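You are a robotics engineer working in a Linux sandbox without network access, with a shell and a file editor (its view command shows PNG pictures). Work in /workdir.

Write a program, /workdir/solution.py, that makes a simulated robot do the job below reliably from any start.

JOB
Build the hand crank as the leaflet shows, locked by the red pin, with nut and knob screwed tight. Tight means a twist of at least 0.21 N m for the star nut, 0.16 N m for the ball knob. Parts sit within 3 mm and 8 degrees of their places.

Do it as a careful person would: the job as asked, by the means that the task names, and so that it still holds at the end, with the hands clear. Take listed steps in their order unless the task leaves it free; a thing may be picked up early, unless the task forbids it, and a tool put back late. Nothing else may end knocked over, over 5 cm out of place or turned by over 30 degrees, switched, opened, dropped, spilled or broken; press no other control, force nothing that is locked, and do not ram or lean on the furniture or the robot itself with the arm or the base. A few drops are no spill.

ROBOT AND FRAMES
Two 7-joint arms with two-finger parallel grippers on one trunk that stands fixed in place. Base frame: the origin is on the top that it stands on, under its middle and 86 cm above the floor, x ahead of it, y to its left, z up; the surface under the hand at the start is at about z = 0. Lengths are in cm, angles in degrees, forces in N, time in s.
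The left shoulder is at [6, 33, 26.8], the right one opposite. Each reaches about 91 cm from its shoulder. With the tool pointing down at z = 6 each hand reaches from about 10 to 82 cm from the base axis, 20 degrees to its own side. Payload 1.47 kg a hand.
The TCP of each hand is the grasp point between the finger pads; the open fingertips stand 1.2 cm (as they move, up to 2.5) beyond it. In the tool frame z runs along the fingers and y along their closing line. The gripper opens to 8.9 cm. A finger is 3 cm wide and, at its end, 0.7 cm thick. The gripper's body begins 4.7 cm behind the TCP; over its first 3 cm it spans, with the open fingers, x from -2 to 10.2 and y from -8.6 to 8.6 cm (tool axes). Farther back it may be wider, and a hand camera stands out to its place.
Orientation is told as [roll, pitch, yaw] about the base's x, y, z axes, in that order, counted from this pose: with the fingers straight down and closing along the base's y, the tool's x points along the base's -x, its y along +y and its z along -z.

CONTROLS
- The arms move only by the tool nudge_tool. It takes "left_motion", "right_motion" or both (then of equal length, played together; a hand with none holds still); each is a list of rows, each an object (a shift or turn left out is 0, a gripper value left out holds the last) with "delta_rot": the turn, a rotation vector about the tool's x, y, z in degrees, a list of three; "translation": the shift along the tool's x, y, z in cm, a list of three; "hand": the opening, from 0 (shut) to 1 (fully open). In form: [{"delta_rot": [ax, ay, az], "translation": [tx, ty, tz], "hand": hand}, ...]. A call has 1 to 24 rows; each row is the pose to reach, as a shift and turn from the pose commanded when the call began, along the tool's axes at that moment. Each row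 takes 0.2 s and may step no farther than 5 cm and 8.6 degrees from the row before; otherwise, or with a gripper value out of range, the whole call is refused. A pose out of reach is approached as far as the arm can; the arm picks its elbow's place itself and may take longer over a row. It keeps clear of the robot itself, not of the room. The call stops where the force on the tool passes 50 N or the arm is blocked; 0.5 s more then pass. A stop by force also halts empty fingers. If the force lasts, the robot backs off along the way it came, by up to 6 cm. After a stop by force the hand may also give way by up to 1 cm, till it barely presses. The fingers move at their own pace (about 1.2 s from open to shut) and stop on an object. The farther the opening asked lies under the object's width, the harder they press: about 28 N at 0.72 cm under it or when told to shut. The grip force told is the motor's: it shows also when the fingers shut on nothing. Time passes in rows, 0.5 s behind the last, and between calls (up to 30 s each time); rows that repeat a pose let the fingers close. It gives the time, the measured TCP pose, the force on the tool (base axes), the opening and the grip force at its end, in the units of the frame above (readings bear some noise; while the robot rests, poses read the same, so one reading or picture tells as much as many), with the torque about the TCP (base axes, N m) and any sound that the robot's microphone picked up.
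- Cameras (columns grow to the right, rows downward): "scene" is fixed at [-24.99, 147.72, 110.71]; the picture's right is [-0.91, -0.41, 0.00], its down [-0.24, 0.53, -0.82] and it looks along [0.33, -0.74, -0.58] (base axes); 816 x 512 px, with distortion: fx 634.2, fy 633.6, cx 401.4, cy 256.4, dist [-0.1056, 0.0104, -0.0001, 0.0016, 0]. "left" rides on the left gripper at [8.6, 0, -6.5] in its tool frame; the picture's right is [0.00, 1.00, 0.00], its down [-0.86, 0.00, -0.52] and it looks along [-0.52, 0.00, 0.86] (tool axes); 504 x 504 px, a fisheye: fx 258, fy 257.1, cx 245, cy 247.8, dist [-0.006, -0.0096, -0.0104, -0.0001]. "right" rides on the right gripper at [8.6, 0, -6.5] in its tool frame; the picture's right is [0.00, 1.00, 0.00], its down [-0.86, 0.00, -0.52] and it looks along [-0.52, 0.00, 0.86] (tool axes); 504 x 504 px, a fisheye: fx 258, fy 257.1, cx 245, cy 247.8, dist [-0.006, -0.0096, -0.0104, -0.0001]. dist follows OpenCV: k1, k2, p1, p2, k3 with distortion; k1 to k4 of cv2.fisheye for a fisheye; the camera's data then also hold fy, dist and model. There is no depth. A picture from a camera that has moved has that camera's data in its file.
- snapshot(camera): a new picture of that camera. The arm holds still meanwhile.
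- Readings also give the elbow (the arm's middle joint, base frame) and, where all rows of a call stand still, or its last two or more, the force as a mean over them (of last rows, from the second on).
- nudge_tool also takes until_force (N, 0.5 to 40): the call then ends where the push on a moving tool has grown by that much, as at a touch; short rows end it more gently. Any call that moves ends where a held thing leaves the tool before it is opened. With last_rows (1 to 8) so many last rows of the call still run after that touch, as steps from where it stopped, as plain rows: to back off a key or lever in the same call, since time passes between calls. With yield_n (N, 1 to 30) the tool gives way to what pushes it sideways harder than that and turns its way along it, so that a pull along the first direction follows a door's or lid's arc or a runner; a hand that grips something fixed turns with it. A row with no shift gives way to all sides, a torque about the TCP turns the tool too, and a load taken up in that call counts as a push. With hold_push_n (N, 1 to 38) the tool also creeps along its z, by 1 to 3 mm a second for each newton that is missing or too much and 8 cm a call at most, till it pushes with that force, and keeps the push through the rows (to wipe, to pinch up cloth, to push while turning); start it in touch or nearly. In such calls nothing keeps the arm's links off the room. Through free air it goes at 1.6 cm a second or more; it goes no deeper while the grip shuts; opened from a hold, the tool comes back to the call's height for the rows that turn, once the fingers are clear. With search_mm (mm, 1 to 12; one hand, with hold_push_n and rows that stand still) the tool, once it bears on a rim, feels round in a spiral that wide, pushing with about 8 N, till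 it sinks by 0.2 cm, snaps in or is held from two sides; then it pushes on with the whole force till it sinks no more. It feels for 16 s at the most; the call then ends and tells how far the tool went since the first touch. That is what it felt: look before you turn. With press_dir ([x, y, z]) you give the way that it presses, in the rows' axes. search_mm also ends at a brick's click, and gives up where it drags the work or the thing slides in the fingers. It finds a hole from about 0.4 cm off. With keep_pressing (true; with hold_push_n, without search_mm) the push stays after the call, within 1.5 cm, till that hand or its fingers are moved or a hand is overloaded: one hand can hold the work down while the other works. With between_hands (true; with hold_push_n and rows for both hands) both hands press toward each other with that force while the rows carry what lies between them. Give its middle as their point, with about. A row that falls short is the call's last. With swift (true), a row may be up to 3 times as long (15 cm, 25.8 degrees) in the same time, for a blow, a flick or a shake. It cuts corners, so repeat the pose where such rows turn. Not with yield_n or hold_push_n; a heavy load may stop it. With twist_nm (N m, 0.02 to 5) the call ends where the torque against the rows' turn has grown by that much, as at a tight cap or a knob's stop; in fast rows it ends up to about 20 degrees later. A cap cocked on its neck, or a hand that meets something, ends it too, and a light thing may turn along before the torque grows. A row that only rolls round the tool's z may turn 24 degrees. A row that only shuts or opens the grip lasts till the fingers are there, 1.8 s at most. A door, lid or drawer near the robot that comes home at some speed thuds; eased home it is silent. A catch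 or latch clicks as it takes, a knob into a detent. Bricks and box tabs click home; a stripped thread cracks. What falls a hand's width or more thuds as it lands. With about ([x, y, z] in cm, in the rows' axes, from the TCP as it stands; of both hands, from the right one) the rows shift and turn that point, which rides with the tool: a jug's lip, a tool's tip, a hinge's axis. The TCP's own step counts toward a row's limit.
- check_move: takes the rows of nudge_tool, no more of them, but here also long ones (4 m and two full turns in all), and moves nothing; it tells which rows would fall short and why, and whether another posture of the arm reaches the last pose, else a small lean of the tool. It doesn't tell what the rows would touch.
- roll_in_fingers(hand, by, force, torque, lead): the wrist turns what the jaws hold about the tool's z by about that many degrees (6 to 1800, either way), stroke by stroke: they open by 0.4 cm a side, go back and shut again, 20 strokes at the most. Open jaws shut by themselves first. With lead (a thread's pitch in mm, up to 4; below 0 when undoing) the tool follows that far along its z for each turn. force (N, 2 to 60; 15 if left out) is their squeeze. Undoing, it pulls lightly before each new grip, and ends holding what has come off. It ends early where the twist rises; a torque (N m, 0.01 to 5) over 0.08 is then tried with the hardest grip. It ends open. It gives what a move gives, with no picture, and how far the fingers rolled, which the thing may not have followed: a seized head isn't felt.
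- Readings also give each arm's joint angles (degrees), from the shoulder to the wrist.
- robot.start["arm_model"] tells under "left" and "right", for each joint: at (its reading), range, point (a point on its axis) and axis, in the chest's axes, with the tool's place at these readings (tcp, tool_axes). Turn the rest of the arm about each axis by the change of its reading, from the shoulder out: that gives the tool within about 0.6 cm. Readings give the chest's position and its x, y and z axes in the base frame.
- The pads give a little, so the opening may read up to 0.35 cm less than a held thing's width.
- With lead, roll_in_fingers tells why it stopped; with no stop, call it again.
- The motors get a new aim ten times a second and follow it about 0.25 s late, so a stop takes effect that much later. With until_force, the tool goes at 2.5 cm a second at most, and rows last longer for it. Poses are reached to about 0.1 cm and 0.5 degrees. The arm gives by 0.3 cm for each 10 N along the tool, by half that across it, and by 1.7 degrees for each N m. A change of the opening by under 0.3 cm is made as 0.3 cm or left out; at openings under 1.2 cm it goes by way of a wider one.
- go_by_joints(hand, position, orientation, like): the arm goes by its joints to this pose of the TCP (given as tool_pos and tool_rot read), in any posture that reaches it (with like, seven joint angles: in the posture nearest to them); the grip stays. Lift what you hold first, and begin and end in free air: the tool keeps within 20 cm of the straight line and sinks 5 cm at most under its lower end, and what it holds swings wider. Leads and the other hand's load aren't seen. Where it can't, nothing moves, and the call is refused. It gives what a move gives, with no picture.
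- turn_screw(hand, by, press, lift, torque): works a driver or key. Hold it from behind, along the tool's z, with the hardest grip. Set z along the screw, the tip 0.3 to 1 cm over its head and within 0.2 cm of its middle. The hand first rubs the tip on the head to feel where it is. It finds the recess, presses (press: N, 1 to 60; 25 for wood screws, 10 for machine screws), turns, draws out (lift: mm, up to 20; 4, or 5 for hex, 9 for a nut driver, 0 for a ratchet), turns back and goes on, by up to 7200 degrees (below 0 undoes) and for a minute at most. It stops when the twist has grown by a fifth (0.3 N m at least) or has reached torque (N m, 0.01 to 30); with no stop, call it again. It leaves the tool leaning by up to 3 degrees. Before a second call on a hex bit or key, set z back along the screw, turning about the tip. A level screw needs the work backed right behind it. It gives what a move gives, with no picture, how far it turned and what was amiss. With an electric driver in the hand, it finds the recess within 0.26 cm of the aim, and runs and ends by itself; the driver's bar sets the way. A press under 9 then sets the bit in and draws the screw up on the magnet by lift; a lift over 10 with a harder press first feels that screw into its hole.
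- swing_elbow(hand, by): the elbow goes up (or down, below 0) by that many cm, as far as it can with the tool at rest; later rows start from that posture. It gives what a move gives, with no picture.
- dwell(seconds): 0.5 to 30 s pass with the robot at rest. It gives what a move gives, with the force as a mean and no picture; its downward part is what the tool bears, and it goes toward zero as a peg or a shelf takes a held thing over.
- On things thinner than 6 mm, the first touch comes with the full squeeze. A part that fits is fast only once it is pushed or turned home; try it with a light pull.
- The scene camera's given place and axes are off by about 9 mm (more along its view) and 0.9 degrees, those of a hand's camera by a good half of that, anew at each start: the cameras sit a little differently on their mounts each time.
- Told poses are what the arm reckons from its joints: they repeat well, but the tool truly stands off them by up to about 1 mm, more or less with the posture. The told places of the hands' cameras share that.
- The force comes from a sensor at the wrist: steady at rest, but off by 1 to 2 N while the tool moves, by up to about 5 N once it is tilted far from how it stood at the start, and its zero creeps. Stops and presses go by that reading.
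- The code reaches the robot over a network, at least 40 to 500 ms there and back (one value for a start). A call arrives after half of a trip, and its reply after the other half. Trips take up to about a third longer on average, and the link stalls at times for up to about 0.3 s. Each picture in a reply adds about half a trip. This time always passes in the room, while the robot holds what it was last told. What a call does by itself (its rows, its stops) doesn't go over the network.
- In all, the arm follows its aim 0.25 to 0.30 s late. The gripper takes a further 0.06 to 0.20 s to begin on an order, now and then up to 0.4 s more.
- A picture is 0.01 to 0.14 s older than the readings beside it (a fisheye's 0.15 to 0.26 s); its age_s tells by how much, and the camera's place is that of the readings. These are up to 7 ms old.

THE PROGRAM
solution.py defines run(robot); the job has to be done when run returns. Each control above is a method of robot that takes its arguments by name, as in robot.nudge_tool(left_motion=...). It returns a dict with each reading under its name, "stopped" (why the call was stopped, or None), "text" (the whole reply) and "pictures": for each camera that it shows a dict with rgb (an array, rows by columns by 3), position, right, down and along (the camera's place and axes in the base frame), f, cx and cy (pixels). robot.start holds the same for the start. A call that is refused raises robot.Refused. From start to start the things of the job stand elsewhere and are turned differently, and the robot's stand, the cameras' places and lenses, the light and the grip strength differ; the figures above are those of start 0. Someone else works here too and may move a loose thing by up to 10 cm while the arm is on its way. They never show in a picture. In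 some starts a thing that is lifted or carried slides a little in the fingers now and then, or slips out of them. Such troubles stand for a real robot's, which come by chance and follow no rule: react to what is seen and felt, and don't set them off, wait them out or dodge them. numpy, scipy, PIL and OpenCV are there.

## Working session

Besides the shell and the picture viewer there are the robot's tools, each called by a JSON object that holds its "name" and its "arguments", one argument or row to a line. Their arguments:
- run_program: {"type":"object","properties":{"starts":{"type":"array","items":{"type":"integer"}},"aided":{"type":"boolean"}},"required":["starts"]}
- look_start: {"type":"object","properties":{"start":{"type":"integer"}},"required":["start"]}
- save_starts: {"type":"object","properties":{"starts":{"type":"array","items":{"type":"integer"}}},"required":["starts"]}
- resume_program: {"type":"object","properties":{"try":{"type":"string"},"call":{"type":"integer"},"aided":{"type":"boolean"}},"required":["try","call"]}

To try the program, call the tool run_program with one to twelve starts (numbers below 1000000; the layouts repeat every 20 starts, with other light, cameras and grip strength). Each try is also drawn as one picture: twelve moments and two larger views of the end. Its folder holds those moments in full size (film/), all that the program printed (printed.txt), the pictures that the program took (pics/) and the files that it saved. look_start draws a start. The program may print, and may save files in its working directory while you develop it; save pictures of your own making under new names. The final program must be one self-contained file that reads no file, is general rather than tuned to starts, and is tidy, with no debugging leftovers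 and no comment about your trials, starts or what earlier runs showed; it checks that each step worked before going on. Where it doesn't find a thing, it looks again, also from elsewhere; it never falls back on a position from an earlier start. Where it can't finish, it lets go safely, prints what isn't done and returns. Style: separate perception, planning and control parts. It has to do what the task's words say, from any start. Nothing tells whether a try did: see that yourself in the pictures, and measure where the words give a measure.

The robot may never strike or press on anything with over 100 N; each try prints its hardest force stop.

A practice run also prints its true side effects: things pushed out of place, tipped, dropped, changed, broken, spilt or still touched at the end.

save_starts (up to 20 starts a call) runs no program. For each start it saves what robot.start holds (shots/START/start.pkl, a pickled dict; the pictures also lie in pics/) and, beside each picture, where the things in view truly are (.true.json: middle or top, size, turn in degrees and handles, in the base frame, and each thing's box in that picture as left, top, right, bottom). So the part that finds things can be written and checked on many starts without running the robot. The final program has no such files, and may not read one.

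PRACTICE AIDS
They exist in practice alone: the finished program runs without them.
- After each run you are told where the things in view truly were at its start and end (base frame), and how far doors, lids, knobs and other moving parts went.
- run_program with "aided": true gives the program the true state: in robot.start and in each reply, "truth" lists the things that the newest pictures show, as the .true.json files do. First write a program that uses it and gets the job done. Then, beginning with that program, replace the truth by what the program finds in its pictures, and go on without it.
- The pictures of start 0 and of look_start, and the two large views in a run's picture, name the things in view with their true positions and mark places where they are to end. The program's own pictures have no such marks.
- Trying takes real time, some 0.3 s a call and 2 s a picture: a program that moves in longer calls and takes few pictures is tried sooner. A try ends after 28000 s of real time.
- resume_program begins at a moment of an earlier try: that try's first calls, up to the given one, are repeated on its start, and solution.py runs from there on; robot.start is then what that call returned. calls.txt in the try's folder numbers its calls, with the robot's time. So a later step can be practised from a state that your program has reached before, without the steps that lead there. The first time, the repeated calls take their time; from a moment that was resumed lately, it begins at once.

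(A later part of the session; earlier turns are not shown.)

{"name": "run_program", "arguments": {
  "starts": [0,1,2,3,4,5,7,9,10,11,13,19],
  "aided": true
}}

```text
start 0: the program ran to its end; ended at 1871 s after 2112 calls; force stops 0; side effects: none; picture: runs/044_start0/film.png
truly, at the start (base frame, cm): bronze thrust washer middle [26.8, 48.0, 4.3], turned -90.0 degrees; brass bushing middle [30.3, 55.5, 5.2], turned -90.0 degrees; chain sprocket middle [38.3, 49.0, 5.1], turned -90.0 degrees; crank arm middle [41.8, 12.2, 4.5], turned -90.0 degrees; steel top washer middle [25.8, 40.0, 4.2], turned -90.0 degrees; lock pin middle [31.3, 6.5, 6.9], turned -90.0 degrees; star nut middle [26.3, 22.0, 4.1], turned -90.0 degrees; ball knob middle [28.3, 14.0, 5.3], turned -90.0 degrees; wing nut middle [58.4, 42.1, 38.1], turned 102.0 degrees; bottom right sixteen-drawer parts cabinet drawer middle [61.3, 40.5, 38.9], slid to 0.0 (shut 0.0, open 12.5); bottom third sixteen-drawer parts cabinet drawer middle [61.3, 50.2, 38.9], slid to 0.0 (shut 0.0, open 12.5); bottom second sixteen-drawer parts cabinet drawer middle [61.3, 59.9, 38.9], slid to 0.0 (shut 0.0, open 12.5); nut middle [58.4, 71.2, 37.6], turned 102.0 degrees; crank mount middle [36.3, 31.0, 8.1], turned -90.0 degrees; bottom left sixteen-drawer parts cabinet drawer middle [61.3, 69.6, 38.9], slid to 0.0 (shut 0.0, open 12.5); nail middle [56.0, -15.0, 8.1], slid to 0.0 (shut 0.0, open 3.6)
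truly, at the end (base frame, cm): chain sprocket middle [36.2, 36.0, 8.9], turned -91.0 degrees; crank arm middle [36.2, 30.2, 9.9], turned -91.0 degrees; steel top washer middle [36.3, 36.0, 11.0], turned -90.0 degrees; lock pin middle [31.3, 6.5, 6.9], turned -90.0 degrees; star nut middle [38.7, 13.1, 4.1], turned -88.0 degrees; ball knob middle [28.3, 14.0, 5.3], turned -90.0 degrees; crank mount middle [36.3, 31.0, 8.1], turned -90.0 degrees; crank parts board middle [34.3, 31.0, 4.3], turned -90.0 degrees; corded drill middle [39.1, -40.1, 3.1], turned -180.0 degrees; crank leaflet middle [58.0, 28.0, 13.0], turned -90.0 degrees; drill trigger middle [37.1, -38.4, 2.3], slid to -0.0 (shut 0.0, open 0.8); drill chuck middle [50.6, -33.5, 3.1], turned to 0.0 degrees (shut 0.0, open 360.0); bottom right sixteen-drawer parts cabinet drawer middle [61.3, 40.5, 38.9], slid to 0.0 (shut 0.0, open 12.5); burred steel strip middle [41.0, -15.0, 0.3], turned 86.0 degrees; block with a started nail middle [56.0, -15.0, 3.2], turned 83.0 degrees; bottom third sixteen-drawer parts cabinet drawer middle [61.3, 50.2, 38.9], slid to 0.0 (shut 0.0, open 12.5)
truly, parts that move: bottom right sixteen-drawer parts cabinet drawer slides from 0 (shut) to 125 (open) mm: 0 at the start, 0 to 0 on the way, 0 at the end; bottom third sixteen-drawer parts cabinet drawer slides from 0 (shut) to 125 (open) mm: 0 at the start, 0 to 0 on the way, 0 at the end; bottom second sixteen-drawer parts cabinet drawer slides from 0 (shut) to 125 (open) mm: 0 at the start, 0 to 0 on the way, 0 at the end; bottom left sixteen-drawer parts cabinet drawer slides from 0 (shut) to 125 (open) mm: 0 at the start, 0 to 0 on the way, 0 at the end; nail slides from 0 (shut) to 36 (open) mm: 0 at the start, 0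 to 0 on the way, 0 at the end; drill chuck turns from 0 (shut) to 360 (open) degrees: 0 at the start, 0 to 0 on the way, 0 at the end; drill trigger slides from 0 (shut) to 8 (open) mm: -0 at the start, -0 to -0 on the way, -0 at the end
brass bushing: dropped
steel washer: dropped
star nut: dropped
Stopped: the star nut could not be fitted
Not fitted: star nut, red pin, ball knob

start 1: the program ran to its end; ended at 774 s after 526 calls; force stops 0; side effects: none; picture: runs/044_start1/film.png
truly, at the start (base frame, cm): bronze thrust washer middle [26.8, 38.0, 4.3], turned -90.0 degrees; brass bushing middle [30.3, 45.5, 5.2], turned -90.0 degrees; chain sprocket middle [38.3, 39.0, 5.1], turned -90.0 degrees; crank arm middle [41.8, 2.2, 4.5], turned -90.0 degrees; steel top washer middle [25.8, 30.0, 4.2], turned -90.0 degrees; lock pin middle [31.3, -3.5, 6.9], turned -90.0 degrees; star nut middle [26.3, 12.0, 4.1], turned -90.0 degrees; ball knob middle [28.3, 4.0, 5.3], turned -90.0 degrees; nut middle [58.4, 41.8, 37.6], turned 102.0 degrees; wing nut middle [58.4, 32.0, 38.1], turned 102.0 degrees; plywood sample middle [30.0, 61.0, 0.6], turned 90.0 degrees; bottom third sixteen-drawer parts cabinet drawer middle [61.3, 40.2, 38.9], slid to 0.0 (shut 0.0, open 12.5); bottom right sixteen-drawer parts cabinet drawer middle [61.3, 30.5, 38.9], slid to 0.0 (shut 0.0, open 12.5); crank mount middle [36.3, 21.0, 8.1], turned -90.0 degrees; crank leaflet middle [58.0, 18.0, 13.0], turned -90.0 degrees; crank parts board middle [34.3, 21.0, 4.3], turned -90.0 degrees
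truly, at the end (base frame, cm): bronze thrust washer middle [34.6, 27.7, 5.7], turned -90.0 degrees; brass bushing middle [30.3, 45.5, 5.2], turned -90.0 degrees; chain sprocket middle [38.3, 39.0, 5.1], turned -90.0 degrees; crank arm middle [41.8, 2.2, 4.5], turned -90.0 degrees; steel top washer middle [25.8, 30.0, 4.2], turned -90.0 degrees; lock pin middle [31.3, -3.5, 6.9], turned -90.0 degrees; star nut middle [26.3, 12.0, 4.1], turned -90.0 degrees; ball knob middle [28.3, 4.0, 5.3], turned -90.0 degrees; crank mount middle [36.3, 21.0, 8.1], turned -90.0 degrees; crank parts board middle [34.3, 21.0, 4.3], turned -90.0 degrees; burred steel strip middle [41.0, -25.0, 0.3], turned 86.0 degrees; nail middle [56.0, -25.0, 8.1], slid to 0.0 (shut 0.0, open 3.6); crank leaflet middle [58.0, 18.0, 13.0], turned -90.0 degrees; corded drill middle [39.1, -50.1, 3.1], turned 180.0 degrees; block with a started nail middle [56.0, -25.0, 3.2], turned 83.0 degrees; drill trigger middle [37.0, -48.4, 2.3], slid to -0.0 (shut 0.0, open 0.8)
truly, parts that move: bottom third sixteen-drawer parts cabinet drawer slides from 0 (shut) to 125 (open) mm: 0 at the start, 0 to 0 on the way, 0 at the end; bottom right sixteen-drawer parts cabinet drawer slides from 0 (shut) to 125 (open) mm: 0 at the start, 0 to 0 on the way, 0 at the end; nail slides from 0 (shut) to 36 (open) mm: 0 at the start, 0 to 0 on the way, 0 at the end; drill trigger slides from 0 (shut) to 8 (open) mm: -0 at the start, -0 to -0 on the way, -0 at the end; drill chuck turns from 0 (shut) to 360 (open) degrees: 0 at the start, 0 to 0 on the way, 0 at the end
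bronze washer: dropped
bronze washer: it is nowhere to be seen
bronze washer: it is nowhere to be seen
bronze washer: it is nowhere to be seen
bronze washer: it is nowhere to be seen
bronze washer: it is nowhere to be seen
bronze washer: it is nowhere to be seen
bronze washer: it is nowhere to be seen
Stopped: the bronze washer could not be fitted
Not fitted: bronze washer, brass bushing, sprocket, crank arm, steel washer, star nut, red pin, ball knob

start 2: the program ran to its end; ended at 1672 s after 1034 calls; force stops 0; side effects: none; picture: runs/044_start2/film.png
truly, at the start (base frame, cm): bronze thrust washer middle [26.8, 48.0, 4.3], turned -90.0 degrees; brass bushing middle [30.3, 55.5, 5.2], turned -90.0 degrees; chain sprocket middle [38.3, 49.0, 5.1], turned -90.0 degrees; crank arm middle [41.8, 12.2, 4.5], turned -90.0 degrees; steel top washer middle [25.8, 40.0, 4.2], turned -90.0 degrees; lock pin middle [31.3, 6.5, 6.9], turned -90.0 degrees; star nut middle [26.3, 22.0, 4.1], turned -90.0 degrees; ball knob middle [28.3, 14.0, 5.3], turned -90.0 degrees; plywood sample middle [30.0, 71.0, 0.6], turned 90.0 degrees; nail middle [56.0, -15.0, 8.1], slid to 0.0 (shut 0.0, open 3.6); burred steel strip middle [41.0, -15.0, 0.3], turned 86.0 degrees; bright steel slide plate middle [29.0, 91.0, 0.4], turned 90.0 degrees; crank mount middle [36.3, 31.0, 8.1], turned -90.0 degrees; crank parts board middle [34.3, 31.0, 4.3], turned -90.0 degrees
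truly, at the end (base frame, cm): chain sprocket middle [36.3, 36.1, 8.9], turned -89.0 degrees; crank arm middle [36.4, 30.2, 9.9], turned -89.0 degrees; steel top washer middle [36.3, 36.1, 10.9], turned -90.0 degrees; lock pin middle [36.4, 29.6, 8.0], turned -14.0 degrees; star nut middle [36.3, 36.1, 11.9], turned -104.0 degrees; ball knob middle [36.5, 23.4, 11.5], turned -176.0 degrees; crank mount middle [36.3, 31.1, 8.1], turned -90.0 degrees; crank parts board middle [34.3, 31.0, 4.3], turned -90.0 degrees; corded drill middle [39.1, -40.1, 3.1], turned -180.0 degrees; crank leaflet middle [58.0, 28.0, 13.0], turned -90.0 degrees; drill trigger middle [37.1, -38.4, 2.3], slid to -0.0 (shut 0.0, open 0.8); wing nut middle [58.4, 42.1, 38.1], turned 102.0 degrees; drill chuck middle [50.6, -33.5, 3.1], turned to 0.0 degrees (shut 0.0, open 360.0); bottom right sixteen-drawer parts cabinet drawer middle [61.3, 40.5, 38.9], slid to 0.0 (shut 0.0, open 12.5); burred steel strip middle [41.0, -15.0, 0.3], turned 86.0 degrees; nail middle [56.0, -15.0, 8.1], slid to 0.0 (shut 0.0, open 3.6)
truly, parts that move: nail slides from 0 (shut) to 36 (open) mm: 0 at the start, 0 to 0 on the way, 0 at the end; drill chuck turns from 0 (shut) to 360 (open) degrees: 0 at the start, 0 to 0 on the way, 0 at the end; bottom third sixteen-drawer parts cabinet drawer slides from 0 (shut) to 125 (open) mm: 0 at the start, 0 to 0 on the way, 0 at the end; bottom right sixteen-drawer parts cabinet drawer slides from 0 (shut) to 125 (open) mm: 0 at the start, 0 to 0 on the way, 0 at the end; drill trigger slides from 0 (shut) to 8 (open) mm: -0 at the start, -0 to -0 on the way, -0 at the end
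sprocket: it slipped out of the fingers
sprocket: the fingers missed it
steel washer: dropped
red pin: dropped
ball knob: dropped
The crank is built, locked and screwed tight.

start 3: the program ran to its end; ended at 1546 s after 832 calls; force stops 0; side effects: none; picture: runs/044_start3/film.png
truly, at the start (base frame, cm): bronze thrust washer middle [26.8, 38.0, 4.3], turned -90.0 degrees; brass bushing middle [30.3, 45.5, 5.2], turned -90.0 degrees; chain sprocket middle [38.3, 39.0, 5.1], turned -90.0 degrees; crank arm middle [41.8, 2.2, 4.5], turned -90.0 degrees; steel top washer middle [25.8, 30.0, 4.2], turned -90.0 degrees; lock pin middle [31.3, -3.5, 6.9], turned -90.0 degrees; star nut middle [26.3, 12.0, 4.1], turned -90.0 degrees; ball knob middle [28.3, 4.0, 5.3], turned -90.0 degrees; nut middle [58.4, 41.8, 37.6], turned 102.0 degrees; bottom third sixteen-drawer parts cabinet drawer middle [61.3, 40.2, 38.9], slid to 0.0 (shut 0.0, open 12.5); wing nut middle [58.4, 32.1, 38.1], turned 102.0 degrees; bottom right sixteen-drawer parts cabinet drawer middle [61.3, 30.5, 38.9], slid to 0.0 (shut 0.0, open 12.5); crank mount middle [36.3, 21.0, 8.1], turned -90.0 degrees; crank leaflet middle [58.0, 18.0, 13.0], turned -90.0 degrees; crank parts board middle [34.3, 21.0, 4.3], turned -90.0 degrees; paint can lid middle [58.0, 60.0, 9.8], turned -90.0 degrees
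truly, at the end (base frame, cm): chain sprocket middle [36.2, 26.1, 8.9], turned -91.0 degrees; crank arm middle [36.2, 20.3, 9.9], turned -91.0 degrees; steel top washer middle [36.2, 26.1, 10.9], turned -91.0 degrees; lock pin middle [36.2, 19.6, 8.0], turned -90.0 degrees; star nut middle [36.3, 26.1, 11.9], turned -108.0 degrees; ball knob middle [36.1, 13.5, 11.5], turned -89.0 degrees; crank mount middle [36.2, 21.1, 8.1], turned -90.0 degrees; crank parts board middle [34.3, 21.0, 4.3], turned -90.0 degrees; burred steel strip middle [41.0, -25.0, 0.3], turned 86.0 degrees; nail middle [56.0, -25.0, 8.1], slid to 0.0 (shut 0.0, open 3.6); crank leaflet middle [58.0, 18.0, 13.0], turned -90.0 degrees; corded drill middle [39.1, -50.1, 3.1], turned -180.0 degrees; block with a started nail middle [56.0, -25.0, 3.2], turned 83.0 degrees; drill trigger middle [37.1, -48.4, 2.3], slid to -0.0 (shut 0.0, open 0.8); drill chuck middle [50.6, -43.5, 3.1], turned to 0.0 degrees (shut 0.0, open 360.0); plywood sample middle [30.0, 61.0, 0.6], turned 90.0 degrees
truly, parts that move: bottom third sixteen-drawer parts cabinet drawer slides from 0 (shut) to 125 (open) mm: 0 at the start, 0 to 0 on the way, 0 at the end; bottom right sixteen-drawer parts cabinet drawer slides from 0 (shut) to 125 (open) mm: 0 at the start, 0 to 0 on the way, 0 at the end; nail slides from 0 (shut) to 36 (open) mm: 0 at the start, 0 to 0 on the way, 0 at the end; drill chuck turns from 0 (shut) to 360 (open) degrees: 0 at the start, 0 to 0 on the way, 0 at the end; drill trigger slides from 0 (shut) to 8 (open) mm: -0 at the start, -0 to -0 on the way, -0 at the end
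sprocket: dropped
star nut: dropped
ball knob: dropped
The crank is built, locked and screwed tight.

start 4: the program ran to its end; ended at 1300 s after 946 calls; force stops 0; side effects: none; picture: runs/044_start4/film.png
truly, at the start (base frame, cm): bronze thrust washer middle [26.8, 38.0, 4.3], turned -90.0 degrees; brass bushing middle [30.3, 45.5, 5.2], turned -90.0 degrees; chain sprocket middle [38.3, 39.0, 5.1], turned -90.0 degrees; crank arm middle [41.8, 2.2, 4.5], turned -90.0 degrees; steel top washer middle [25.8, 30.0, 4.2], turned -90.0 degrees; lock pin middle [31.3, -3.5, 6.9], turned -90.0 degrees; star nut middle [26.3, 12.0, 4.1], turned -90.0 degrees; ball knob middle [28.3, 4.0, 5.3], turned -90.0 degrees; nut middle [58.4, 41.8, 37.6], turned 102.0 degrees; bottom second sixteen-drawer parts cabinet drawer middle [61.3, 49.9, 38.9], slid to 0.0 (shut 0.0, open 12.5); bottom third sixteen-drawer parts cabinet drawer middle [61.3, 40.2, 38.9], slid to 0.0 (shut 0.0, open 12.5); nut middle [58.4, 61.2, 37.6], turned 102.0 degrees; nut middle [61.6, 58.1, 37.6], turned 70.0 degrees; bottom left sixteen-drawer parts cabinet drawer middle [61.3, 59.6, 38.9], slid to 0.0 (shut 0.0, open 12.5); bottom right sixteen-drawer parts cabinet drawer middle [61.3, 30.5, 38.9], slid to 0.0 (shut 0.0, open 12.5); paint can lid middle [58.0, 60.0, 9.8], turned -90.0 degrees
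truly, at the end (base frame, cm): brass bushing middle [36.3, 26.1, 8.9], turned -105.0 degrees; chain sprocket middle [36.3, 26.1, 8.9], turned -90.0 degrees; crank arm middle [36.4, 20.3, 9.9], turned -90.0 degrees; steel top washer middle [33.0, 30.5, 4.8], turned 20.0 degrees; lock pin middle [31.3, -3.5, 6.9], turned -90.0 degrees; star nut middle [26.3, 12.0, 4.1], turned -90.0 degrees; ball knob middle [28.3, 4.0, 5.3], turned -90.0 degrees; crank mount middle [36.3, 21.1, 8.1], turned -90.0 degrees; crank parts board middle [34.3, 21.0, 4.3], turned -90.0 degrees; wing nut middle [58.4, 32.1, 38.1], turned 102.0 degrees; nut middle [58.4, 41.8, 37.6], turned 102.0 degrees; burred steel strip middle [41.0, -25.0, 0.3], turned 86.0 degrees; nail middle [56.0, -25.0, 8.1], slid to 0.0 (shut 0.0, open 3.6); wing nut middle [61.6, 29.0, 38.1], turned 70.0 degrees; bottom right sixteen-drawer parts cabinet drawer middle [61.3, 30.5, 38.9], slid to 0.0 (shut 0.0, open 12.5); nut middle [61.6, 38.7, 37.6], turned 70.0 degrees
truly, parts that move: bottom second sixteen-drawer parts cabinet drawer slides from 0 (shut) to 125 (open) mm: 0 at the start, 0 to 0 on the way, 0 at the end; bottom third sixteen-drawer parts cabinet drawer slides from 0 (shut) to 125 (open) mm: 0 at the start, 0 to 0 on the way, 0 at the end; bottom left sixteen-drawer parts cabinet drawer slides from 0 (shut) to 125 (open) mm: 0 at the start, 0 to 0 on the way, 0 at the end; bottom right sixteen-drawer parts cabinet drawer slides from 0 (shut) to 125 (open) mm: 0 at the start, 0 to 0 on the way, 0 at the end; nail slides from 0 (shut) to 36 (open) mm: 0 at the start, 0 to 0 on the way, 0 at the end; drill chuck turns from 0 (shut) to 360 (open) degrees: 0 at the start, 0 to 0 on the way, 0 at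 the end
bronze washer: dropped
bronze washer: it is no longer where it was
sprocket: dropped
steel washer: dropped
steel washer: the fingers missed it
steel washer: the fingers missed it
steel washer: it slipped out of the fingers
steel washer: the fingers missed it
steel washer: the fingers missed it
steel washer: the fingers missed it
steel washer: it slipped out of the fingers
Stopped: the steel washer could not be fitted
Not fitted: steel washer, star nut, red pin, ball knob

start 5: the program ran to its end; ended at 1584 s after 947 calls; force stops 0; side effects: none; picture: runs/044_start5/film.png
truly, at the start (base frame, cm): bronze thrust washer middle [26.8, 38.0, 4.3], turned -90.0 degrees; brass bushing middle [30.3, 45.5, 5.2], turned -90.0 degrees; chain sprocket middle [38.3, 39.0, 5.1], turned -90.0 degrees; crank arm middle [41.8, 2.2, 4.5], turned -90.0 degrees; steel top washer middle [25.8, 30.0, 4.2], turned -90.0 degrees; lock pin middle [31.3, -3.5, 6.9], turned -90.0 degrees; star nut middle [26.3, 12.0, 4.1], turned -90.0 degrees; ball knob middle [28.3, 4.0, 5.3], turned -90.0 degrees; nut middle [58.4, 41.8, 37.6], turned 102.0 degrees; wing nut middle [58.4, 32.1, 38.1], turned 102.0 degrees; bottom third sixteen-drawer parts cabinet drawer middle [61.3, 40.2, 38.9], slid to 0.0 (shut 0.0, open 12.5); bottom right sixteen-drawer parts cabinet drawer middle [61.3, 30.5, 38.9], slid to 0.0 (shut 0.0, open 12.5); crank mount middle [36.3, 21.0, 8.1], turned -90.0 degrees; crank leaflet middle [58.0, 18.0, 13.0], turned -90.0 degrees; crank parts board middle [34.3, 21.0, 4.3], turned -90.0 degrees; plywood sample middle [30.0, 61.0, 0.6], turned 90.0 degrees
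truly, at the end (base frame, cm): chain sprocket middle [36.2, 26.1, 8.9], turned -1.0 degrees; crank arm middle [36.2, 20.3, 9.9], turned -91.0 degrees; steel top washer middle [36.2, 26.1, 10.9], turned -134.0 degrees; lock pin middle [36.2, 19.6, 8.0], turned -91.0 degrees; star nut middle [36.2, 26.1, 11.9], turned -107.0 degrees; ball knob middle [36.1, 13.5, 11.5], turned -1.0 degrees; crank mount middle [36.3, 21.1, 8.1], turned -90.0 degrees; crank parts board middle [34.3, 21.0, 4.3], turned -90.0 degrees; burred steel strip middle [41.0, -25.0, 0.3], turned 86.0 degrees; nail middle [56.0, -25.0, 8.1], slid to 0.0 (shut 0.0, open 3.6); crank leaflet middle [58.0, 18.0, 13.0], turned -90.0 degrees; corded drill middle [39.1, -50.1, 3.1], turned -180.0 degrees; block with a started nail middle [56.0, -25.0, 3.2], turned 83.0 degrees; drill trigger middle [37.1, -48.4, 2.3], slid to -0.0 (shut 0.0, open 0.8); drill chuck middle [50.6, -43.5, 3.1], turned to 0.0 degrees (shut 0.0, open 360.0); plywood sample middle [30.0, 61.0, 0.6], turned 90.0 degrees
truly, parts that move: bottom third sixteen-drawer parts cabinet drawer slides from 0 (shut) to 125 (open) mm: 0 at the start, 0 to 0 on the way, 0 at the end; bottom right sixteen-drawer parts cabinet drawer slides from 0 (shut) to 125 (open) mm: 0 at the start, 0 to 0 on the way, 0 at the end; nail slides from 0 (shut) to 36 (open) mm: 0 at the start, 0 to 0 on the way, 0 at the end; drill trigger slides from 0 (shut) to 8 (open) mm: -0 at the start, -0 to -0 on the way, -0 at the end; drill chuck turns from 0 (shut) to 360 (open) degrees: 0 at the start, 0 to 0 on the way, 0 at the end
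bronze washer: dropped
bronze washer: it is no longer where it was
sprocket: dropped
sprocket: the fingers missed it
steel washer: dropped
ball knob: dropped
The crank is built, locked and screwed tight.

start 7: the program ran to its end; ended at 1513 s after 2010 calls; force stops 0; side effects: none; picture: runs/044_start7/film.png
truly, at the start (base frame, cm): bronze thrust washer middle [21.8, 38.0, 4.3], turned -90.0 degrees; brass bushing middle [25.3, 45.5, 5.2], turned -90.0 degrees; chain sprocket middle [33.3, 39.0, 5.1], turned -90.0 degrees; crank arm middle [36.8, 2.2, 4.5], turned -90.0 degrees; steel top washer middle [20.8, 30.0, 4.2], turned -90.0 degrees; lock pin middle [26.3, -3.5, 6.9], turned -90.0 degrees; star nut middle [21.3, 12.0, 4.1], turned -90.0 degrees; ball knob middle [23.3, 4.0, 5.3], turned -90.0 degrees; wing nut middle [53.4, 32.0, 38.1], turned 102.0 degrees; paint can lid middle [53.0, 60.0, 9.8], turned -90.0 degrees; bottom right sixteen-drawer parts cabinet drawer middle [56.3, 30.5, 38.9], slid to 0.0 (shut 0.0, open 12.5); crank leaflet middle [53.0, 18.0, 13.0], turned -90.0 degrees; blue paint can middle [53.0, 60.0, 4.9], turned -90.0 degrees; crank mount middle [31.3, 21.0, 8.1], turned -90.0 degrees; plywood sample middle [25.0, 61.0, 0.6], turned 90.0 degrees; crank parts board middle [29.3, 21.0, 4.3], turned -90.0 degrees
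truly, at the end (base frame, cm): chain sprocket middle [31.2, 26.1, 8.9], turned -90.0 degrees; crank arm middle [31.1, 20.3, 9.9], turned -90.0 degrees; steel top washer middle [31.2, 26.1, 11.0], turned -104.0 degrees; lock pin middle [26.3, -3.5, 6.9], turned -90.0 degrees; star nut middle [33.8, 3.1, 4.1], turned 147.0 degrees; ball knob middle [23.3, 4.0, 5.3], turned -90.0 degrees; crank mount middle [31.2, 21.1, 8.1], turned -90.0 degrees; crank parts board middle [29.3, 21.0, 4.3], turned -90.0 degrees; bottom right sixteen-drawer parts cabinet drawer middle [56.3, 30.5, 38.9], slid to 0.0 (shut 0.0, open 12.5); nail middle [51.0, -25.0, 8.1], slid to 0.0 (shut 0.0, open 3.6); crank leaflet middle [53.0, 18.0, 13.0], turned -90.0 degrees; burred steel strip middle [36.0, -25.0, 0.3], turned 86.0 degrees; block with a started nail middle [51.0, -25.0, 3.2], turned 83.0 degrees; corded drill middle [34.1, -50.1, 3.1], turned 180.0 degrees; drill chuck middle [45.6, -43.5, 3.1], turned to 0.0 degrees (shut 0.0, open 360.0); drill trigger middle [32.1, -48.4, 2.3], slid to -0.0 (shut 0.0, open 0.8)
truly, parts that move: bottom right sixteen-drawer parts cabinet drawer slides from 0 (shut) to 125 (open) mm: 0 at the start, 0 to 0 on the way, 0 at the end; nail slides from 0 (shut) to 36 (open) mm: 0 at the start, 0 to 0 on the way, 0 at the end; drill chuck turns from 0 (shut) to 360 (open) degrees: 0 at the start, 0 to 0 on the way, 0 at the end; drill trigger slides from 0 (shut) to 8 (open) mm: -0 at the start, -0 to -0 on the way, -0 at the end
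sprocket: dropped
crank arm: dropped
star nut: dropped
Stopped: the star nut could not be fitted
Not fitted: star nut, red pin, ball knob

start 9: the program ran to its end; ended at 1017 s after 737 calls; force stops 0; side effects: none; picture: runs/044_start9/film.png
truly, at the start (base frame, cm): bronze thrust washer middle [21.8, 43.0, 4.3], turned -90.0 degrees; brass bushing middle [25.3, 50.5, 5.2], turned -90.0 degrees; chain sprocket middle [33.3, 44.0, 5.1], turned -90.0 degrees; crank arm middle [36.8, 7.2, 4.5], turned -90.0 degrees; steel top washer middle [20.8, 35.0, 4.2], turned -90.0 degrees; lock pin middle [26.3, 1.5, 6.9], turned -90.0 degrees; star nut middle [21.3, 17.0, 4.1], turned -90.0 degrees; ball knob middle [23.3, 9.0, 5.3], turned -90.0 degrees; nut middle [53.4, 46.8, 37.6], turned 102.0 degrees; wing nut middle [53.4, 37.0, 38.1], turned 102.0 degrees; bottom third sixteen-drawer parts cabinet drawer middle [56.3, 45.2, 38.9], slid to 0.0 (shut 0.0, open 12.5); bottom second sixteen-drawer parts cabinet drawer middle [56.3, 54.9, 38.9], slid to 0.0 (shut 0.0, open 12.5); bottom right sixteen-drawer parts cabinet drawer middle [56.3, 35.5, 38.9], slid to 0.0 (shut 0.0, open 12.5); crank leaflet middle [53.0, 23.0, 13.0], turned -90.0 degrees; crank mount middle [31.3, 26.0, 8.1], turned -90.0 degrees; crank parts board middle [29.3, 26.0, 4.3], turned -90.0 degrees
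truly, at the end (base frame, cm): brass bushing middle [31.2, 31.1, 8.9], turned -106.0 degrees; chain sprocket middle [31.2, 31.1, 8.8], turned -90.0 degrees; crank arm middle [31.2, 25.3, 9.9], turned -90.0 degrees; steel top washer middle [22.4, 33.0, 3.4], turned -100.0 degrees; lock pin middle [26.3, 1.5, 6.9], turned -90.0 degrees; star nut middle [21.3, 17.0, 4.1], turned -90.0 degrees; ball knob middle [23.3, 9.0, 5.3], turned -90.0 degrees; crank mount middle [31.3, 26.1, 8.1], turned -90.0 degrees; crank parts board middle [29.3, 26.0, 4.3], turned -90.0 degrees; wing nut middle [53.4, 37.0, 38.1], turned 102.0 degrees; crank leaflet middle [53.0, 23.0, 13.0], turned -90.0 degrees; bottom right sixteen-drawer parts cabinet drawer middle [56.3, 35.5, 38.9], slid to 0.0 (shut 0.0, open 12.5); nail middle [51.0, -20.0, 8.1], slid to 0.0 (shut 0.0, open 3.6); nut middle [53.4, 46.8, 37.6], turned 102.0 degrees; corded drill middle [34.1, -45.1, 3.1], turned 180.0 degrees; bottom third sixteen-drawer parts cabinet drawer middle [56.3, 45.2, 38.9], slid to 0.0 (shut 0.0, open 12.5)
truly, parts that move: bottom third sixteen-drawer parts cabinet drawer slides from 0 (shut) to 125 (open) mm: 0 at the start, 0 to 0 on the way, 0 at the end; bottom second sixteen-drawer parts cabinet drawer slides from 0 (shut) to 125 (open) mm: 0 at the start, 0 to 0 on the way, 0 at the end; bottom right sixteen-drawer parts cabinet drawer slides from 0 (shut) to 125 (open) mm: 0 at the start, 0 to 0 on the way, 0 at the end; nail slides from 0 (shut) to 36 (open) mm: 0 at the start, 0 to 0 on the way, 0 at the end; drill chuck turns from 0 (shut) to 360 (open) degrees: 0 at the start, 0 to 0 on the way, 0 at the end
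sprocket: dropped
crank arm: dropped
steel washer: dropped
steel washer: it can't be gripped where it lies
steel washer: it can't be gripped where it lies
steel washer: it can't be gripped where it lies
steel washer: it can't be gripped where it lies
steel washer: it can't be gripped where it lies
steel washer: it can't be gripped where it lies
steel washer: it can't be gripped where it lies
Stopped: the steel washer could not be fitted
Not fitted: steel washer, star nut, red pin, ball knob

start 10: the program ran to its end; ended at 1097 s after 776 calls; force stops 0; side effects: none; picture: runs/044_start10/film.png
truly, at the start (base frame, cm): bronze thrust washer middle [26.8, 43.0, 4.3], turned -90.0 degrees; brass bushing middle [30.3, 50.5, 5.2], turned -90.0 degrees; chain sprocket middle [38.3, 44.0, 5.1], turned -90.0 degrees; crank arm middle [41.8, 7.2, 4.5], turned -90.0 degrees; steel top washer middle [25.8, 35.0, 4.2], turned -90.0 degrees; lock pin middle [31.3, 1.5, 6.9], turned -90.0 degrees; star nut middle [26.3, 17.0, 4.1], turned -90.0 degrees; ball knob middle [28.3, 9.0, 5.3], turned -90.0 degrees; wing nut middle [58.4, 37.1, 38.1], turned 102.0 degrees; bottom third sixteen-drawer parts cabinet drawer middle [61.3, 45.2, 38.9], slid to 0.0 (shut 0.0, open 12.5); bottom right sixteen-drawer parts cabinet drawer middle [61.3, 35.5, 38.9], slid to 0.0 (shut 0.0, open 12.5); bottom left sixteen-drawer parts cabinet drawer middle [61.3, 64.6, 38.9], slid to 0.0 (shut 0.0, open 12.5); paint can lid middle [58.0, 65.0, 9.8], turned -90.0 degrees; crank mount middle [36.3, 26.0, 8.1], turned -90.0 degrees; crank leaflet middle [58.0, 23.0, 13.0], turned -90.0 degrees; crank parts board middle [34.3, 26.0, 4.3], turned -90.0 degrees
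truly, at the end (base frame, cm): brass bushing middle [36.3, 31.1, 8.9], turned -105.0 degrees; chain sprocket middle [36.3, 31.1, 8.9], turned -90.0 degrees; crank arm middle [36.3, 25.3, 9.9], turned -90.0 degrees; steel top washer middle [30.7, 32.3, 3.9], turned -74.0 degrees; lock pin middle [31.3, 1.5, 6.9], turned -90.0 degrees; star nut middle [26.3, 17.0, 4.1], turned -90.0 degrees; ball knob middle [28.3, 9.0, 5.3], turned -90.0 degrees; crank mount middle [36.3, 26.1, 8.1], turned -90.0 degrees; crank parts board middle [34.3, 26.0, 4.3], turned -90.0 degrees; wing nut middle [58.4, 37.1, 38.1], turned 102.0 degrees; corded drill middle [39.1, -45.1, 3.1], turned -180.0 degrees; crank leaflet middle [58.0, 23.0, 13.0], turned -90.0 degrees; burred steel strip middle [41.0, -20.0, 0.3], turned 86.0 degrees; bottom right sixteen-drawer parts cabinet drawer middle [61.3, 35.5, 38.9], slid to 0.0 (shut 0.0, open 12.5); nail middle [56.0, -20.0, 8.1], slid to 0.0 (shut 0.0, open 3.6); drill trigger middle [37.1, -43.4, 2.3], slid to -0.0 (shut 0.0, open 0.8)
truly, parts that move: bottom third sixteen-drawer parts cabinet drawer slides from 0 (shut) to 125 (open) mm: 0 at the start, 0 to 0 on the way, 0 at the end; bottom right sixteen-drawer parts cabinet drawer slides from 0 (shut) to 125 (open) mm: 0 at the start, 0 to 0 on the way, 0 at the end; bottom left sixteen-drawer parts cabinet drawer slides from 0 (shut) to 125 (open) mm: 0 at the start, 0 to 0 on the way, 0 at the end; nail slides from 0 (shut) to 36 (open) mm: 0 at the start, 0 to 0 on the way, 0 at the end; drill chuck turns from 0 (shut) to 360 (open) degrees: 0 at the start, 0 to 0 on the way, 0 at the end; drill trigger slides from 0 (shut) to 8 (open) mm: -0 at the start, -0 to -0 on the way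, -0 at the end
crank arm: dropped
steel washer: dropped
steel washer: the fingers missed it
steel washer: the fingers missed it
steel washer: the fingers missed it
steel washer: the fingers missed it
steel washer: it slipped out of the fingers
Stopped: it slipped out of the fingers
Not fitted: steel washer, star nut, red pin, ball knob

start 11: the program ran to its end; ended at 1104 s after 609 calls; force stops 0; side effects: none; picture: runs/044_start11/film.png
truly, at the start (base frame, cm): bronze thrust washer middle [21.8, 38.0, 4.3], turned -90.0 degrees; brass bushing middle [25.3, 45.5, 5.2], turned -90.0 degrees; chain sprocket middle [33.3, 39.0, 5.1], turned -90.0 degrees; crank arm middle [36.8, 2.2, 4.5], turned -90.0 degrees; steel top washer middle [20.8, 30.0, 4.2], turned -90.0 degrees; lock pin middle [26.3, -3.5, 6.9], turned -90.0 degrees; star nut middle [21.3, 12.0, 4.1], turned -90.0 degrees; ball knob middle [23.3, 4.0, 5.3], turned -90.0 degrees; crank leaflet middle [53.0, 18.0, 13.0], turned -90.0 degrees; crank mount middle [31.3, 21.0, 8.1], turned -90.0 degrees; bright steel slide plate middle [24.0, 81.0, 0.4], turned 90.0 degrees; plywood sample middle [25.0, 61.0, 0.6], turned 90.0 degrees; crank parts board middle [29.3, 21.0, 4.3], turned -90.0 degrees; bottom right sixteen-drawer parts cabinet drawer middle [56.3, 30.5, 38.9], slid to 0.0 (shut 0.0, open 12.5); washer middle [38.0, 75.0, 0.1], turned 90.0 degrees; washer middle [38.0, 79.0, 0.1], turned 90.0 degrees
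truly, at the end (base frame, cm): bronze thrust washer middle [31.2, 26.1, 6.8], turned -90.0 degrees; chain sprocket middle [31.2, 26.1, 8.9], turned -91.0 degrees; crank arm middle [31.2, 20.3, 9.9], turned -90.0 degrees; steel top washer middle [31.2, 26.1, 10.9], turned -46.0 degrees; lock pin middle [31.2, 19.6, 8.0], turned -90.0 degrees; star nut middle [31.2, 26.1, 11.9], turned -46.0 degrees; ball knob middle [31.2, 13.4, 11.5], turned -89.0 degrees; crank mount middle [31.2, 21.1, 8.1], turned -90.0 degrees; crank parts board middle [29.3, 21.0, 4.3], turned -90.0 degrees; bottom right sixteen-drawer parts cabinet drawer middle [56.3, 30.5, 38.9], slid to 0.0 (shut 0.0, open 12.5); nail middle [51.0, -25.0, 8.1], slid to 0.0 (shut 0.0, open 3.6); bottom third sixteen-drawer parts cabinet drawer middle [56.3, 40.2, 38.9], slid to 0.0 (shut 0.0, open 12.5); crank leaflet middle [53.0, 18.0, 13.0], turned -90.0 degrees; burred steel strip middle [36.0, -25.0, 0.3], turned 86.0 degrees; block with a started nail middle [51.0, -25.0, 3.2], turned 83.0 degrees; corded drill middle [34.1, -50.1, 3.1], turned -180.0 degrees
truly, parts that move: bottom right sixteen-drawer parts cabinet drawer slides from 0 (shut) to 125 (open) mm: 0 at the start, 0 to 0 on the way, 0 at the end; nail slides from 0 (shut) to 36 (open) mm: 0 at the start, 0 to 0 on the way, 0 at the end; drill chuck turns from 0 (shut) to 360 (open) degrees: 0 at the start, 0 to 0 on the way, 0 at the end; bottom second sixteen-drawer parts cabinet drawer slides from 0 (shut) to 125 (open) mm: 0 at the start, 0 to 0 on the way, 0 at the end; bottom third sixteen-drawer parts cabinet drawer slides from 0 (shut) to 125 (open) mm: 0 at the start, 0 to 0 on the way, 0 at the end; bottom left sixteen-drawer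 parts cabinet drawer slides from 0 (shut) to 125 (open) mm: 0 at the start, 0 to 0 on the way, 0 at the end
steel washer: the arm fell short of a pose
The crank is built, locked and screwed tight.

start 13: the program ran to its end; ended at 1273 s after 737 calls; force stops 0; side effects: none; picture: runs/044_start13/film.png
truly, at the start (base frame, cm): bronze thrust washer middle [26.8, 48.0, 4.3], turned -90.0 degrees; brass bushing middle [30.3, 55.5, 5.2], turned -90.0 degrees; chain sprocket middle [38.3, 49.0, 5.1], turned -90.0 degrees; crank arm middle [41.8, 12.2, 4.5], turned -90.0 degrees; steel top washer middle [25.8, 40.0, 4.2], turned -90.0 degrees; lock pin middle [31.3, 6.5, 6.9], turned -90.0 degrees; star nut middle [26.3, 22.0, 4.1], turned -90.0 degrees; ball knob middle [28.3, 14.0, 5.3], turned -90.0 degrees; nut middle [58.4, 51.8, 37.6], turned 102.0 degrees; wing nut middle [58.4, 42.0, 38.1], turned 102.0 degrees; bottom third sixteen-drawer parts cabinet drawer middle [61.3, 50.2, 38.9], slid to 0.0 (shut 0.0, open 12.5); bottom second sixteen-drawer parts cabinet drawer middle [61.3, 59.9, 38.9], slid to 0.0 (shut 0.0, open 12.5); bottom right sixteen-drawer parts cabinet drawer middle [61.3, 40.5, 38.9], slid to 0.0 (shut 0.0, open 12.5); nail middle [56.0, -15.0, 8.1], slid to 0.0 (shut 0.0, open 3.6); block with a started nail middle [56.0, -15.0, 3.2], turned 83.0 degrees; paint can lid middle [58.0, 70.0, 9.8], turned -90.0 degrees
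truly, at the end (base frame, cm): chain sprocket middle [36.3, 36.0, 8.9], turned -91.0 degrees; crank arm middle [36.3, 30.1, 9.9], turned -91.0 degrees; steel top washer middle [36.4, 36.0, 10.9], turned -91.0 degrees; lock pin middle [36.3, 29.5, 8.0], turned -90.0 degrees; star nut middle [36.4, 36.0, 11.9], turned -109.0 degrees; ball knob middle [36.1, 23.3, 11.5], turned -90.0 degrees; crank mount middle [36.3, 31.0, 8.1], turned -90.0 degrees; crank parts board middle [34.3, 31.0, 4.3], turned -90.0 degrees; corded drill middle [39.1, -40.1, 3.1], turned 180.0 degrees; crank leaflet middle [58.0, 28.0, 13.0], turned -90.0 degrees; drill trigger middle [37.0, -38.4, 2.3], slid to -0.0 (shut 0.0, open 0.8); wing nut middle [58.4, 42.0, 38.1], turned 102.0 degrees; drill chuck middle [50.6, -33.5, 3.1], turned to 0.0 degrees (shut 0.0, open 360.0); bottom right sixteen-drawer parts cabinet drawer middle [61.3, 40.5, 38.9], slid to 0.0 (shut 0.0, open 12.5); burred steel strip middle [41.0, -15.0, 0.3], turned 86.0 degrees; nail middle [56.0, -15.0, 8.1], slid to 0.0 (shut 0.0, open 3.6)
truly, parts that move: bottom third sixteen-drawer parts cabinet drawer slides from 0 (shut) to 125 (open) mm: 0 at the start, 0 to 0 on the way, 0 at the end; bottom second sixteen-drawer parts cabinet drawer slides from 0 (shut) to 125 (open) mm: 0 at the start, 0 to 0 on the way, 0 at the end; bottom right sixteen-drawer parts cabinet drawer slides from 0 (shut) to 125 (open) mm: 0 at the start, 0 to 0 on the way, 0 at the end; nail slides from 0 (shut) to 36 (open) mm: 0 at the start, 0 to 0 on the way, 0 at the end; drill trigger slides from 0 (shut) to 8 (open) mm: -0 at the start, -0 to -0 on the way, -0 at the end; drill chuck turns from 0 (shut) to 360 (open) degrees: 0 at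 the start, 0 to 0 on the way, 0 at the end
bronze washer: dropped
sprocket: dropped
red pin: dropped
The crank is built, locked and screwed tight.

start 19: the program ran to its end; ended at 725 s after 449 calls; force stops 0; side effects: none; picture: runs/044_start19/film.png
truly, at the start (base frame, cm): bronze thrust washer middle [26.8, 38.0, 4.3], turned -90.0 degrees; brass bushing middle [30.3, 45.5, 5.2], turned -90.0 degrees; chain sprocket middle [38.3, 39.0, 5.1], turned -90.0 degrees; crank arm middle [41.8, 2.2, 4.5], turned -90.0 degrees; steel top washer middle [25.8, 30.0, 4.2], turned -90.0 degrees; lock pin middle [31.3, -3.5, 6.9], turned -90.0 degrees; star nut middle [26.3, 12.0, 4.1], turned -90.0 degrees; ball knob middle [28.3, 4.0, 5.3], turned -90.0 degrees; nut middle [58.4, 41.8, 37.6], turned 102.0 degrees; bottom third sixteen-drawer parts cabinet drawer middle [61.3, 40.2, 38.9], slid to 0.0 (shut 0.0, open 12.5); wing nut middle [58.4, 32.1, 38.1], turned 102.0 degrees; paint can lid middle [58.0, 60.0, 9.8], turned -90.0 degrees; bottom right sixteen-drawer parts cabinet drawer middle [61.3, 30.5, 38.9], slid to 0.0 (shut 0.0, open 12.5); plywood sample middle [30.0, 61.0, 0.6], turned 90.0 degrees; blue paint can middle [58.0, 60.0, 4.9], turned -90.0 degrees; crank mount middle [36.3, 21.0, 8.1], turned -90.0 degrees
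truly, at the end (base frame, cm): bronze thrust washer middle [36.2, 26.0, 6.8], turned -90.0 degrees; brass bushing middle [36.3, 26.0, 8.9], turned -75.0 degrees; chain sprocket middle [41.5, 31.5, 5.1], turned 151.0 degrees; crank arm middle [41.8, 2.2, 4.5], turned -90.0 degrees; steel top washer middle [25.8, 30.0, 4.2], turned -90.0 degrees; lock pin middle [31.3, -3.5, 6.9], turned -90.0 degrees; star nut middle [26.3, 12.0, 4.1], turned -90.0 degrees; ball knob middle [28.3, 4.0, 5.3], turned -90.0 degrees; crank mount middle [36.3, 21.0, 8.1], turned -90.0 degrees; crank parts board middle [34.3, 21.0, 4.3], turned -90.0 degrees; burred steel strip middle [41.0, -25.0, 0.3], turned 86.0 degrees; nail middle [56.0, -25.0, 8.1], slid to 0.0 (shut 0.0, open 3.6); bottom right sixteen-drawer parts cabinet drawer middle [61.3, 30.5, 38.9], slid to 0.0 (shut 0.0, open 12.5); crank leaflet middle [58.0, 18.0, 13.0], turned -90.0 degrees; corded drill middle [39.1, -50.1, 3.1], turned -180.0 degrees; block with a started nail middle [56.0, -25.0, 3.2], turned 83.0 degrees
truly, parts that move: bottom third sixteen-drawer parts cabinet drawer slides from 0 (shut) to 125 (open) mm: 0 at the start, 0 to 0 on the way, 0 at the end; bottom right sixteen-drawer parts cabinet drawer slides from 0 (shut) to 125 (open) mm: 0 at the start, 0 to 0 on the way, 0 at the end; nail slides from 0 (shut) to 36 (open) mm: 0 at the start, 0 to 0 on the way, 0 at the end; drill chuck turns from 0 (shut) to 360 (open) degrees: 0 at the start, 0 to 0 on the way, 0 at the end; drill trigger slides from 0 (shut) to 8 (open) mm: -0 at the start, -0 to -0 on the way, -0 at the end
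sprocket: dropped
sprocket: it can't be gripped where it lies
sprocket: it can't be gripped where it lies
sprocket: it can't be gripped where it lies
sprocket: it can't be gripped where it lies
sprocket: it can't be gripped where it lies
sprocket: it can't be gripped where it lies
sprocket: it can't be gripped where it lies
Stopped: the sprocket could not be fitted
Not fitted: sprocket, crank arm, steel washer, star nut, red pin, ball knob
```

```bash
cd /workdir/runs; grep -H DROPPED 044_*/dbg.txt | sed 's/044_start//; s/.dbg.txt//; s/DROPPED//' | cut -c1-110; echo; sed -n '/DROPPED star/,$p' 044_start0/dbg.txt | grep -vE "track_|in_hand|inspect|_find star nut 2" | cut -c1-150 | head -24
```

```text
0: 191  brass bushing lift f 0.56 ([30.2, 55.5, 5.2], 0, -89.0) mount [36.22 36.    3.31]
0: 619  steel washer lift f 0.57 ([25.8, 40.1, 4.2], 0, -90.0) mount [36.16 35.99  3.31]
0: 785  star nut carry f 0.60 ([24.5, 30.8, 4.1], 180, -90.0) mount [36.17 36.01  3.31]
1: 106  bronze washer carry f 0.88 ([34.6, 27.7, 5.7], 106, -90.0) mount [36.22 25.96  3.32]
10: 367  crank arm carry f 0.03 ([41.2, 10.8, 4.5], 0, -97.0) mount [36.38 31.18  3.33]
10: 554  steel washer carry f 0.64 ([31.3, 32.9, 3.9], 20, -93.0) mount [36.34 31.17  3.33]
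13: 104  bronze washer carry f 0.96 ([29.1, 38.1, 3.5], 180, -94.0) mount [36.26 35.93  3.35]
13: 316  sprocket lift f 0.62 ([38.3, 48.9, 5.1], 0, -90.0) mount [36.26 35.87  3.35]
13: 906  red pin lift f 0.90 ([31.2, 6.5, 6.9], 0, -90.0) mount [36.19 35.94  3.35]
19: 229  sprocket carry f 0.04 ([41.5, 31.5, 5.1], 121, 151.0) mount [36.4  25.91  3.35]
2: 681  steel washer lift f 0.77 ([25.8, 40.0, 4.2], 0, -90.0) mount [36.25 36.26  3.31]
2:1092  red pin carry f 0.81 ([23.5, 36.6, 3.9], 83, 126.0) mount [36.3  36.15  3.31]
2:1316  ball knob carry f 0.63 ([23.2, 23.5, 5.0], 68, -96.0) mount [36.28 36.16  3.31]
3: 308  sprocket lift f 0.75 ([38.4, 39.0, 5.1], 0, -89.0) mount [36.29 26.11  3.34]
3: 706  star nut lift f 0.79 ([25.6, 11.8, 4.1], 0, -90.0) mount [36.26 26.16  3.34]
3:1220  ball knob carry f 0.40 ([31.4, 7.5, 5.3], 0, -90.0) mount [36.3  26.15  3.34]
4: 107  bronze washer lift f 0.96 ([30.2, 38.4, 3.5], 180, -74.0) mount [36.3  26.08  3.33]
4: 423  sprocket lift f 0.36 ([38.2, 39.1, 5.1], 0, -89.0) mount [36.31 26.13  3.33]
4: 699  steel washer carry f 0.49 ([30.6, 28.2, 3.8], 17, -89.0) mount [36.35 26.16  3.33]
5: 110  bronze washer carry f 0.52 ([30.3, 32.2, 3.5], 0, -98.0) mount [36.33 26.    3.33]
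5: 438  sprocket lift f 0.75 ([36.3, 40.4, 5.3], 10, -89.0) mount [36.3  26.09  3.33]
5: 817  steel washer carry f 0.41 ([29.6, 28.5, 3.4], 0, -90.0) mount [36.32 26.16  3.33]
5:1278  ball knob carry f 0.79 ([33.1, 9.7, 5.3], 0, -90.0) mount [36.25 26.12  3.33]
7: 239  sprocket carry f 0.22 ([34.0, 35.8, 5.1], 0, -90.0) mount [31.32 25.97  3.31]
7: 465  crank arm lift f 0.75 ([36.7, 3.3, 4.5], 0, -87.0) mount [31.25 26.02  3.31]
7: 704  star nut carry f 0.64 ([22.8, 24.6, 4.1], 180, 132.0) mount [31.26 26.02  3.31]
9: 243  sprocket carry f 0.38 ([32.8, 39.9, 5.1], 0, -88.0) mount [31.3  30.91  3.34]
9: 477  crank arm lift f 0.50 ([36.8, 7.6, 4.5], 0, -88.0) mount [31.32 31.06  3.34]
9: 660  steel washer carry f 0.91 ([22.4, 33.0, 3.4], 0, -100.0) mount [31.3  31.05  3.34]

 785 DROPPED star nut carry f 0.60 ([24.5, 30.8, 4.1], 180, -90.0) mount [36.17 36.01  3.31]
 785 TROUBLE dropped [36.15 36.06 17.4 ] 0.0 
 790 ===== star nut pic 61
 835 _find star nut 3 0.91 [24.4  30.73  4.14] t179.5 y-28.9 TRUE d[-0.1  -0.07  0.04] t180 y-90.0 (11s)
 835 transfer star nut None 24 
 835 transfer star nut None 24 
 835 transfer star nut None 24 
 835 transfer star nut None 24 
 835 transfer star nut None 24 
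 835 transfer star nut lean 166 grasp [24.39 30.23  6.13] y-90 l14 release y-90 l14 checks 2 
 901 confirm star nut True 0.90/0.90 [24.39 30.81  4.14] t179.7 y-2.1 TRUE d[-0.11  0.01  0.04] t180 y-90.0 
 913 confirm star nut True 0.82/0.82 [24.36 30.81  4.12] t179.7 y-24.2 TRUE d[-0.04  0.01  0.02] t180 y-90.0 
 933 ===== star nut pic 73
 977 _find star nut 3 0.95 [38.66 12.92  4.18] t177.2 y-39.0 TRUE d[-0.14 -0.08  0.08] t180 y-89.0 (13s)
 977 transfer star nut None 32 
 977 transfer star nut None 32 
 977 transfer star nut None 32 
 977 transfer star nut None 32 
 977 transfer star nut None 32 
 977 transfer star nut lean 164 grasp [38.61 12.41  6.2 ] y-89 l14 release y-89 l14 checks 2 
1054 confirm star nut True 0.89/0.89 [38.7  12.98  4.16] t179.8 y-46.7 TRUE d[-0.1  -0.02  0.06] t180 y-89.0 
1069 confirm star nut True 0.85/0.85 [38.7  12.96  4.14] t179.5 y16.9 TRUE d[-0.    0.06  0.04] t180 y-89.0 
1089 ===== star nut pic 85
1133 _find star nut 3 0.94 [38.53 12.89  4.19] t177.3 y-99.3 TRUE d[-0.07 -0.01  0.09] t180 y-89.0 (10s)
```

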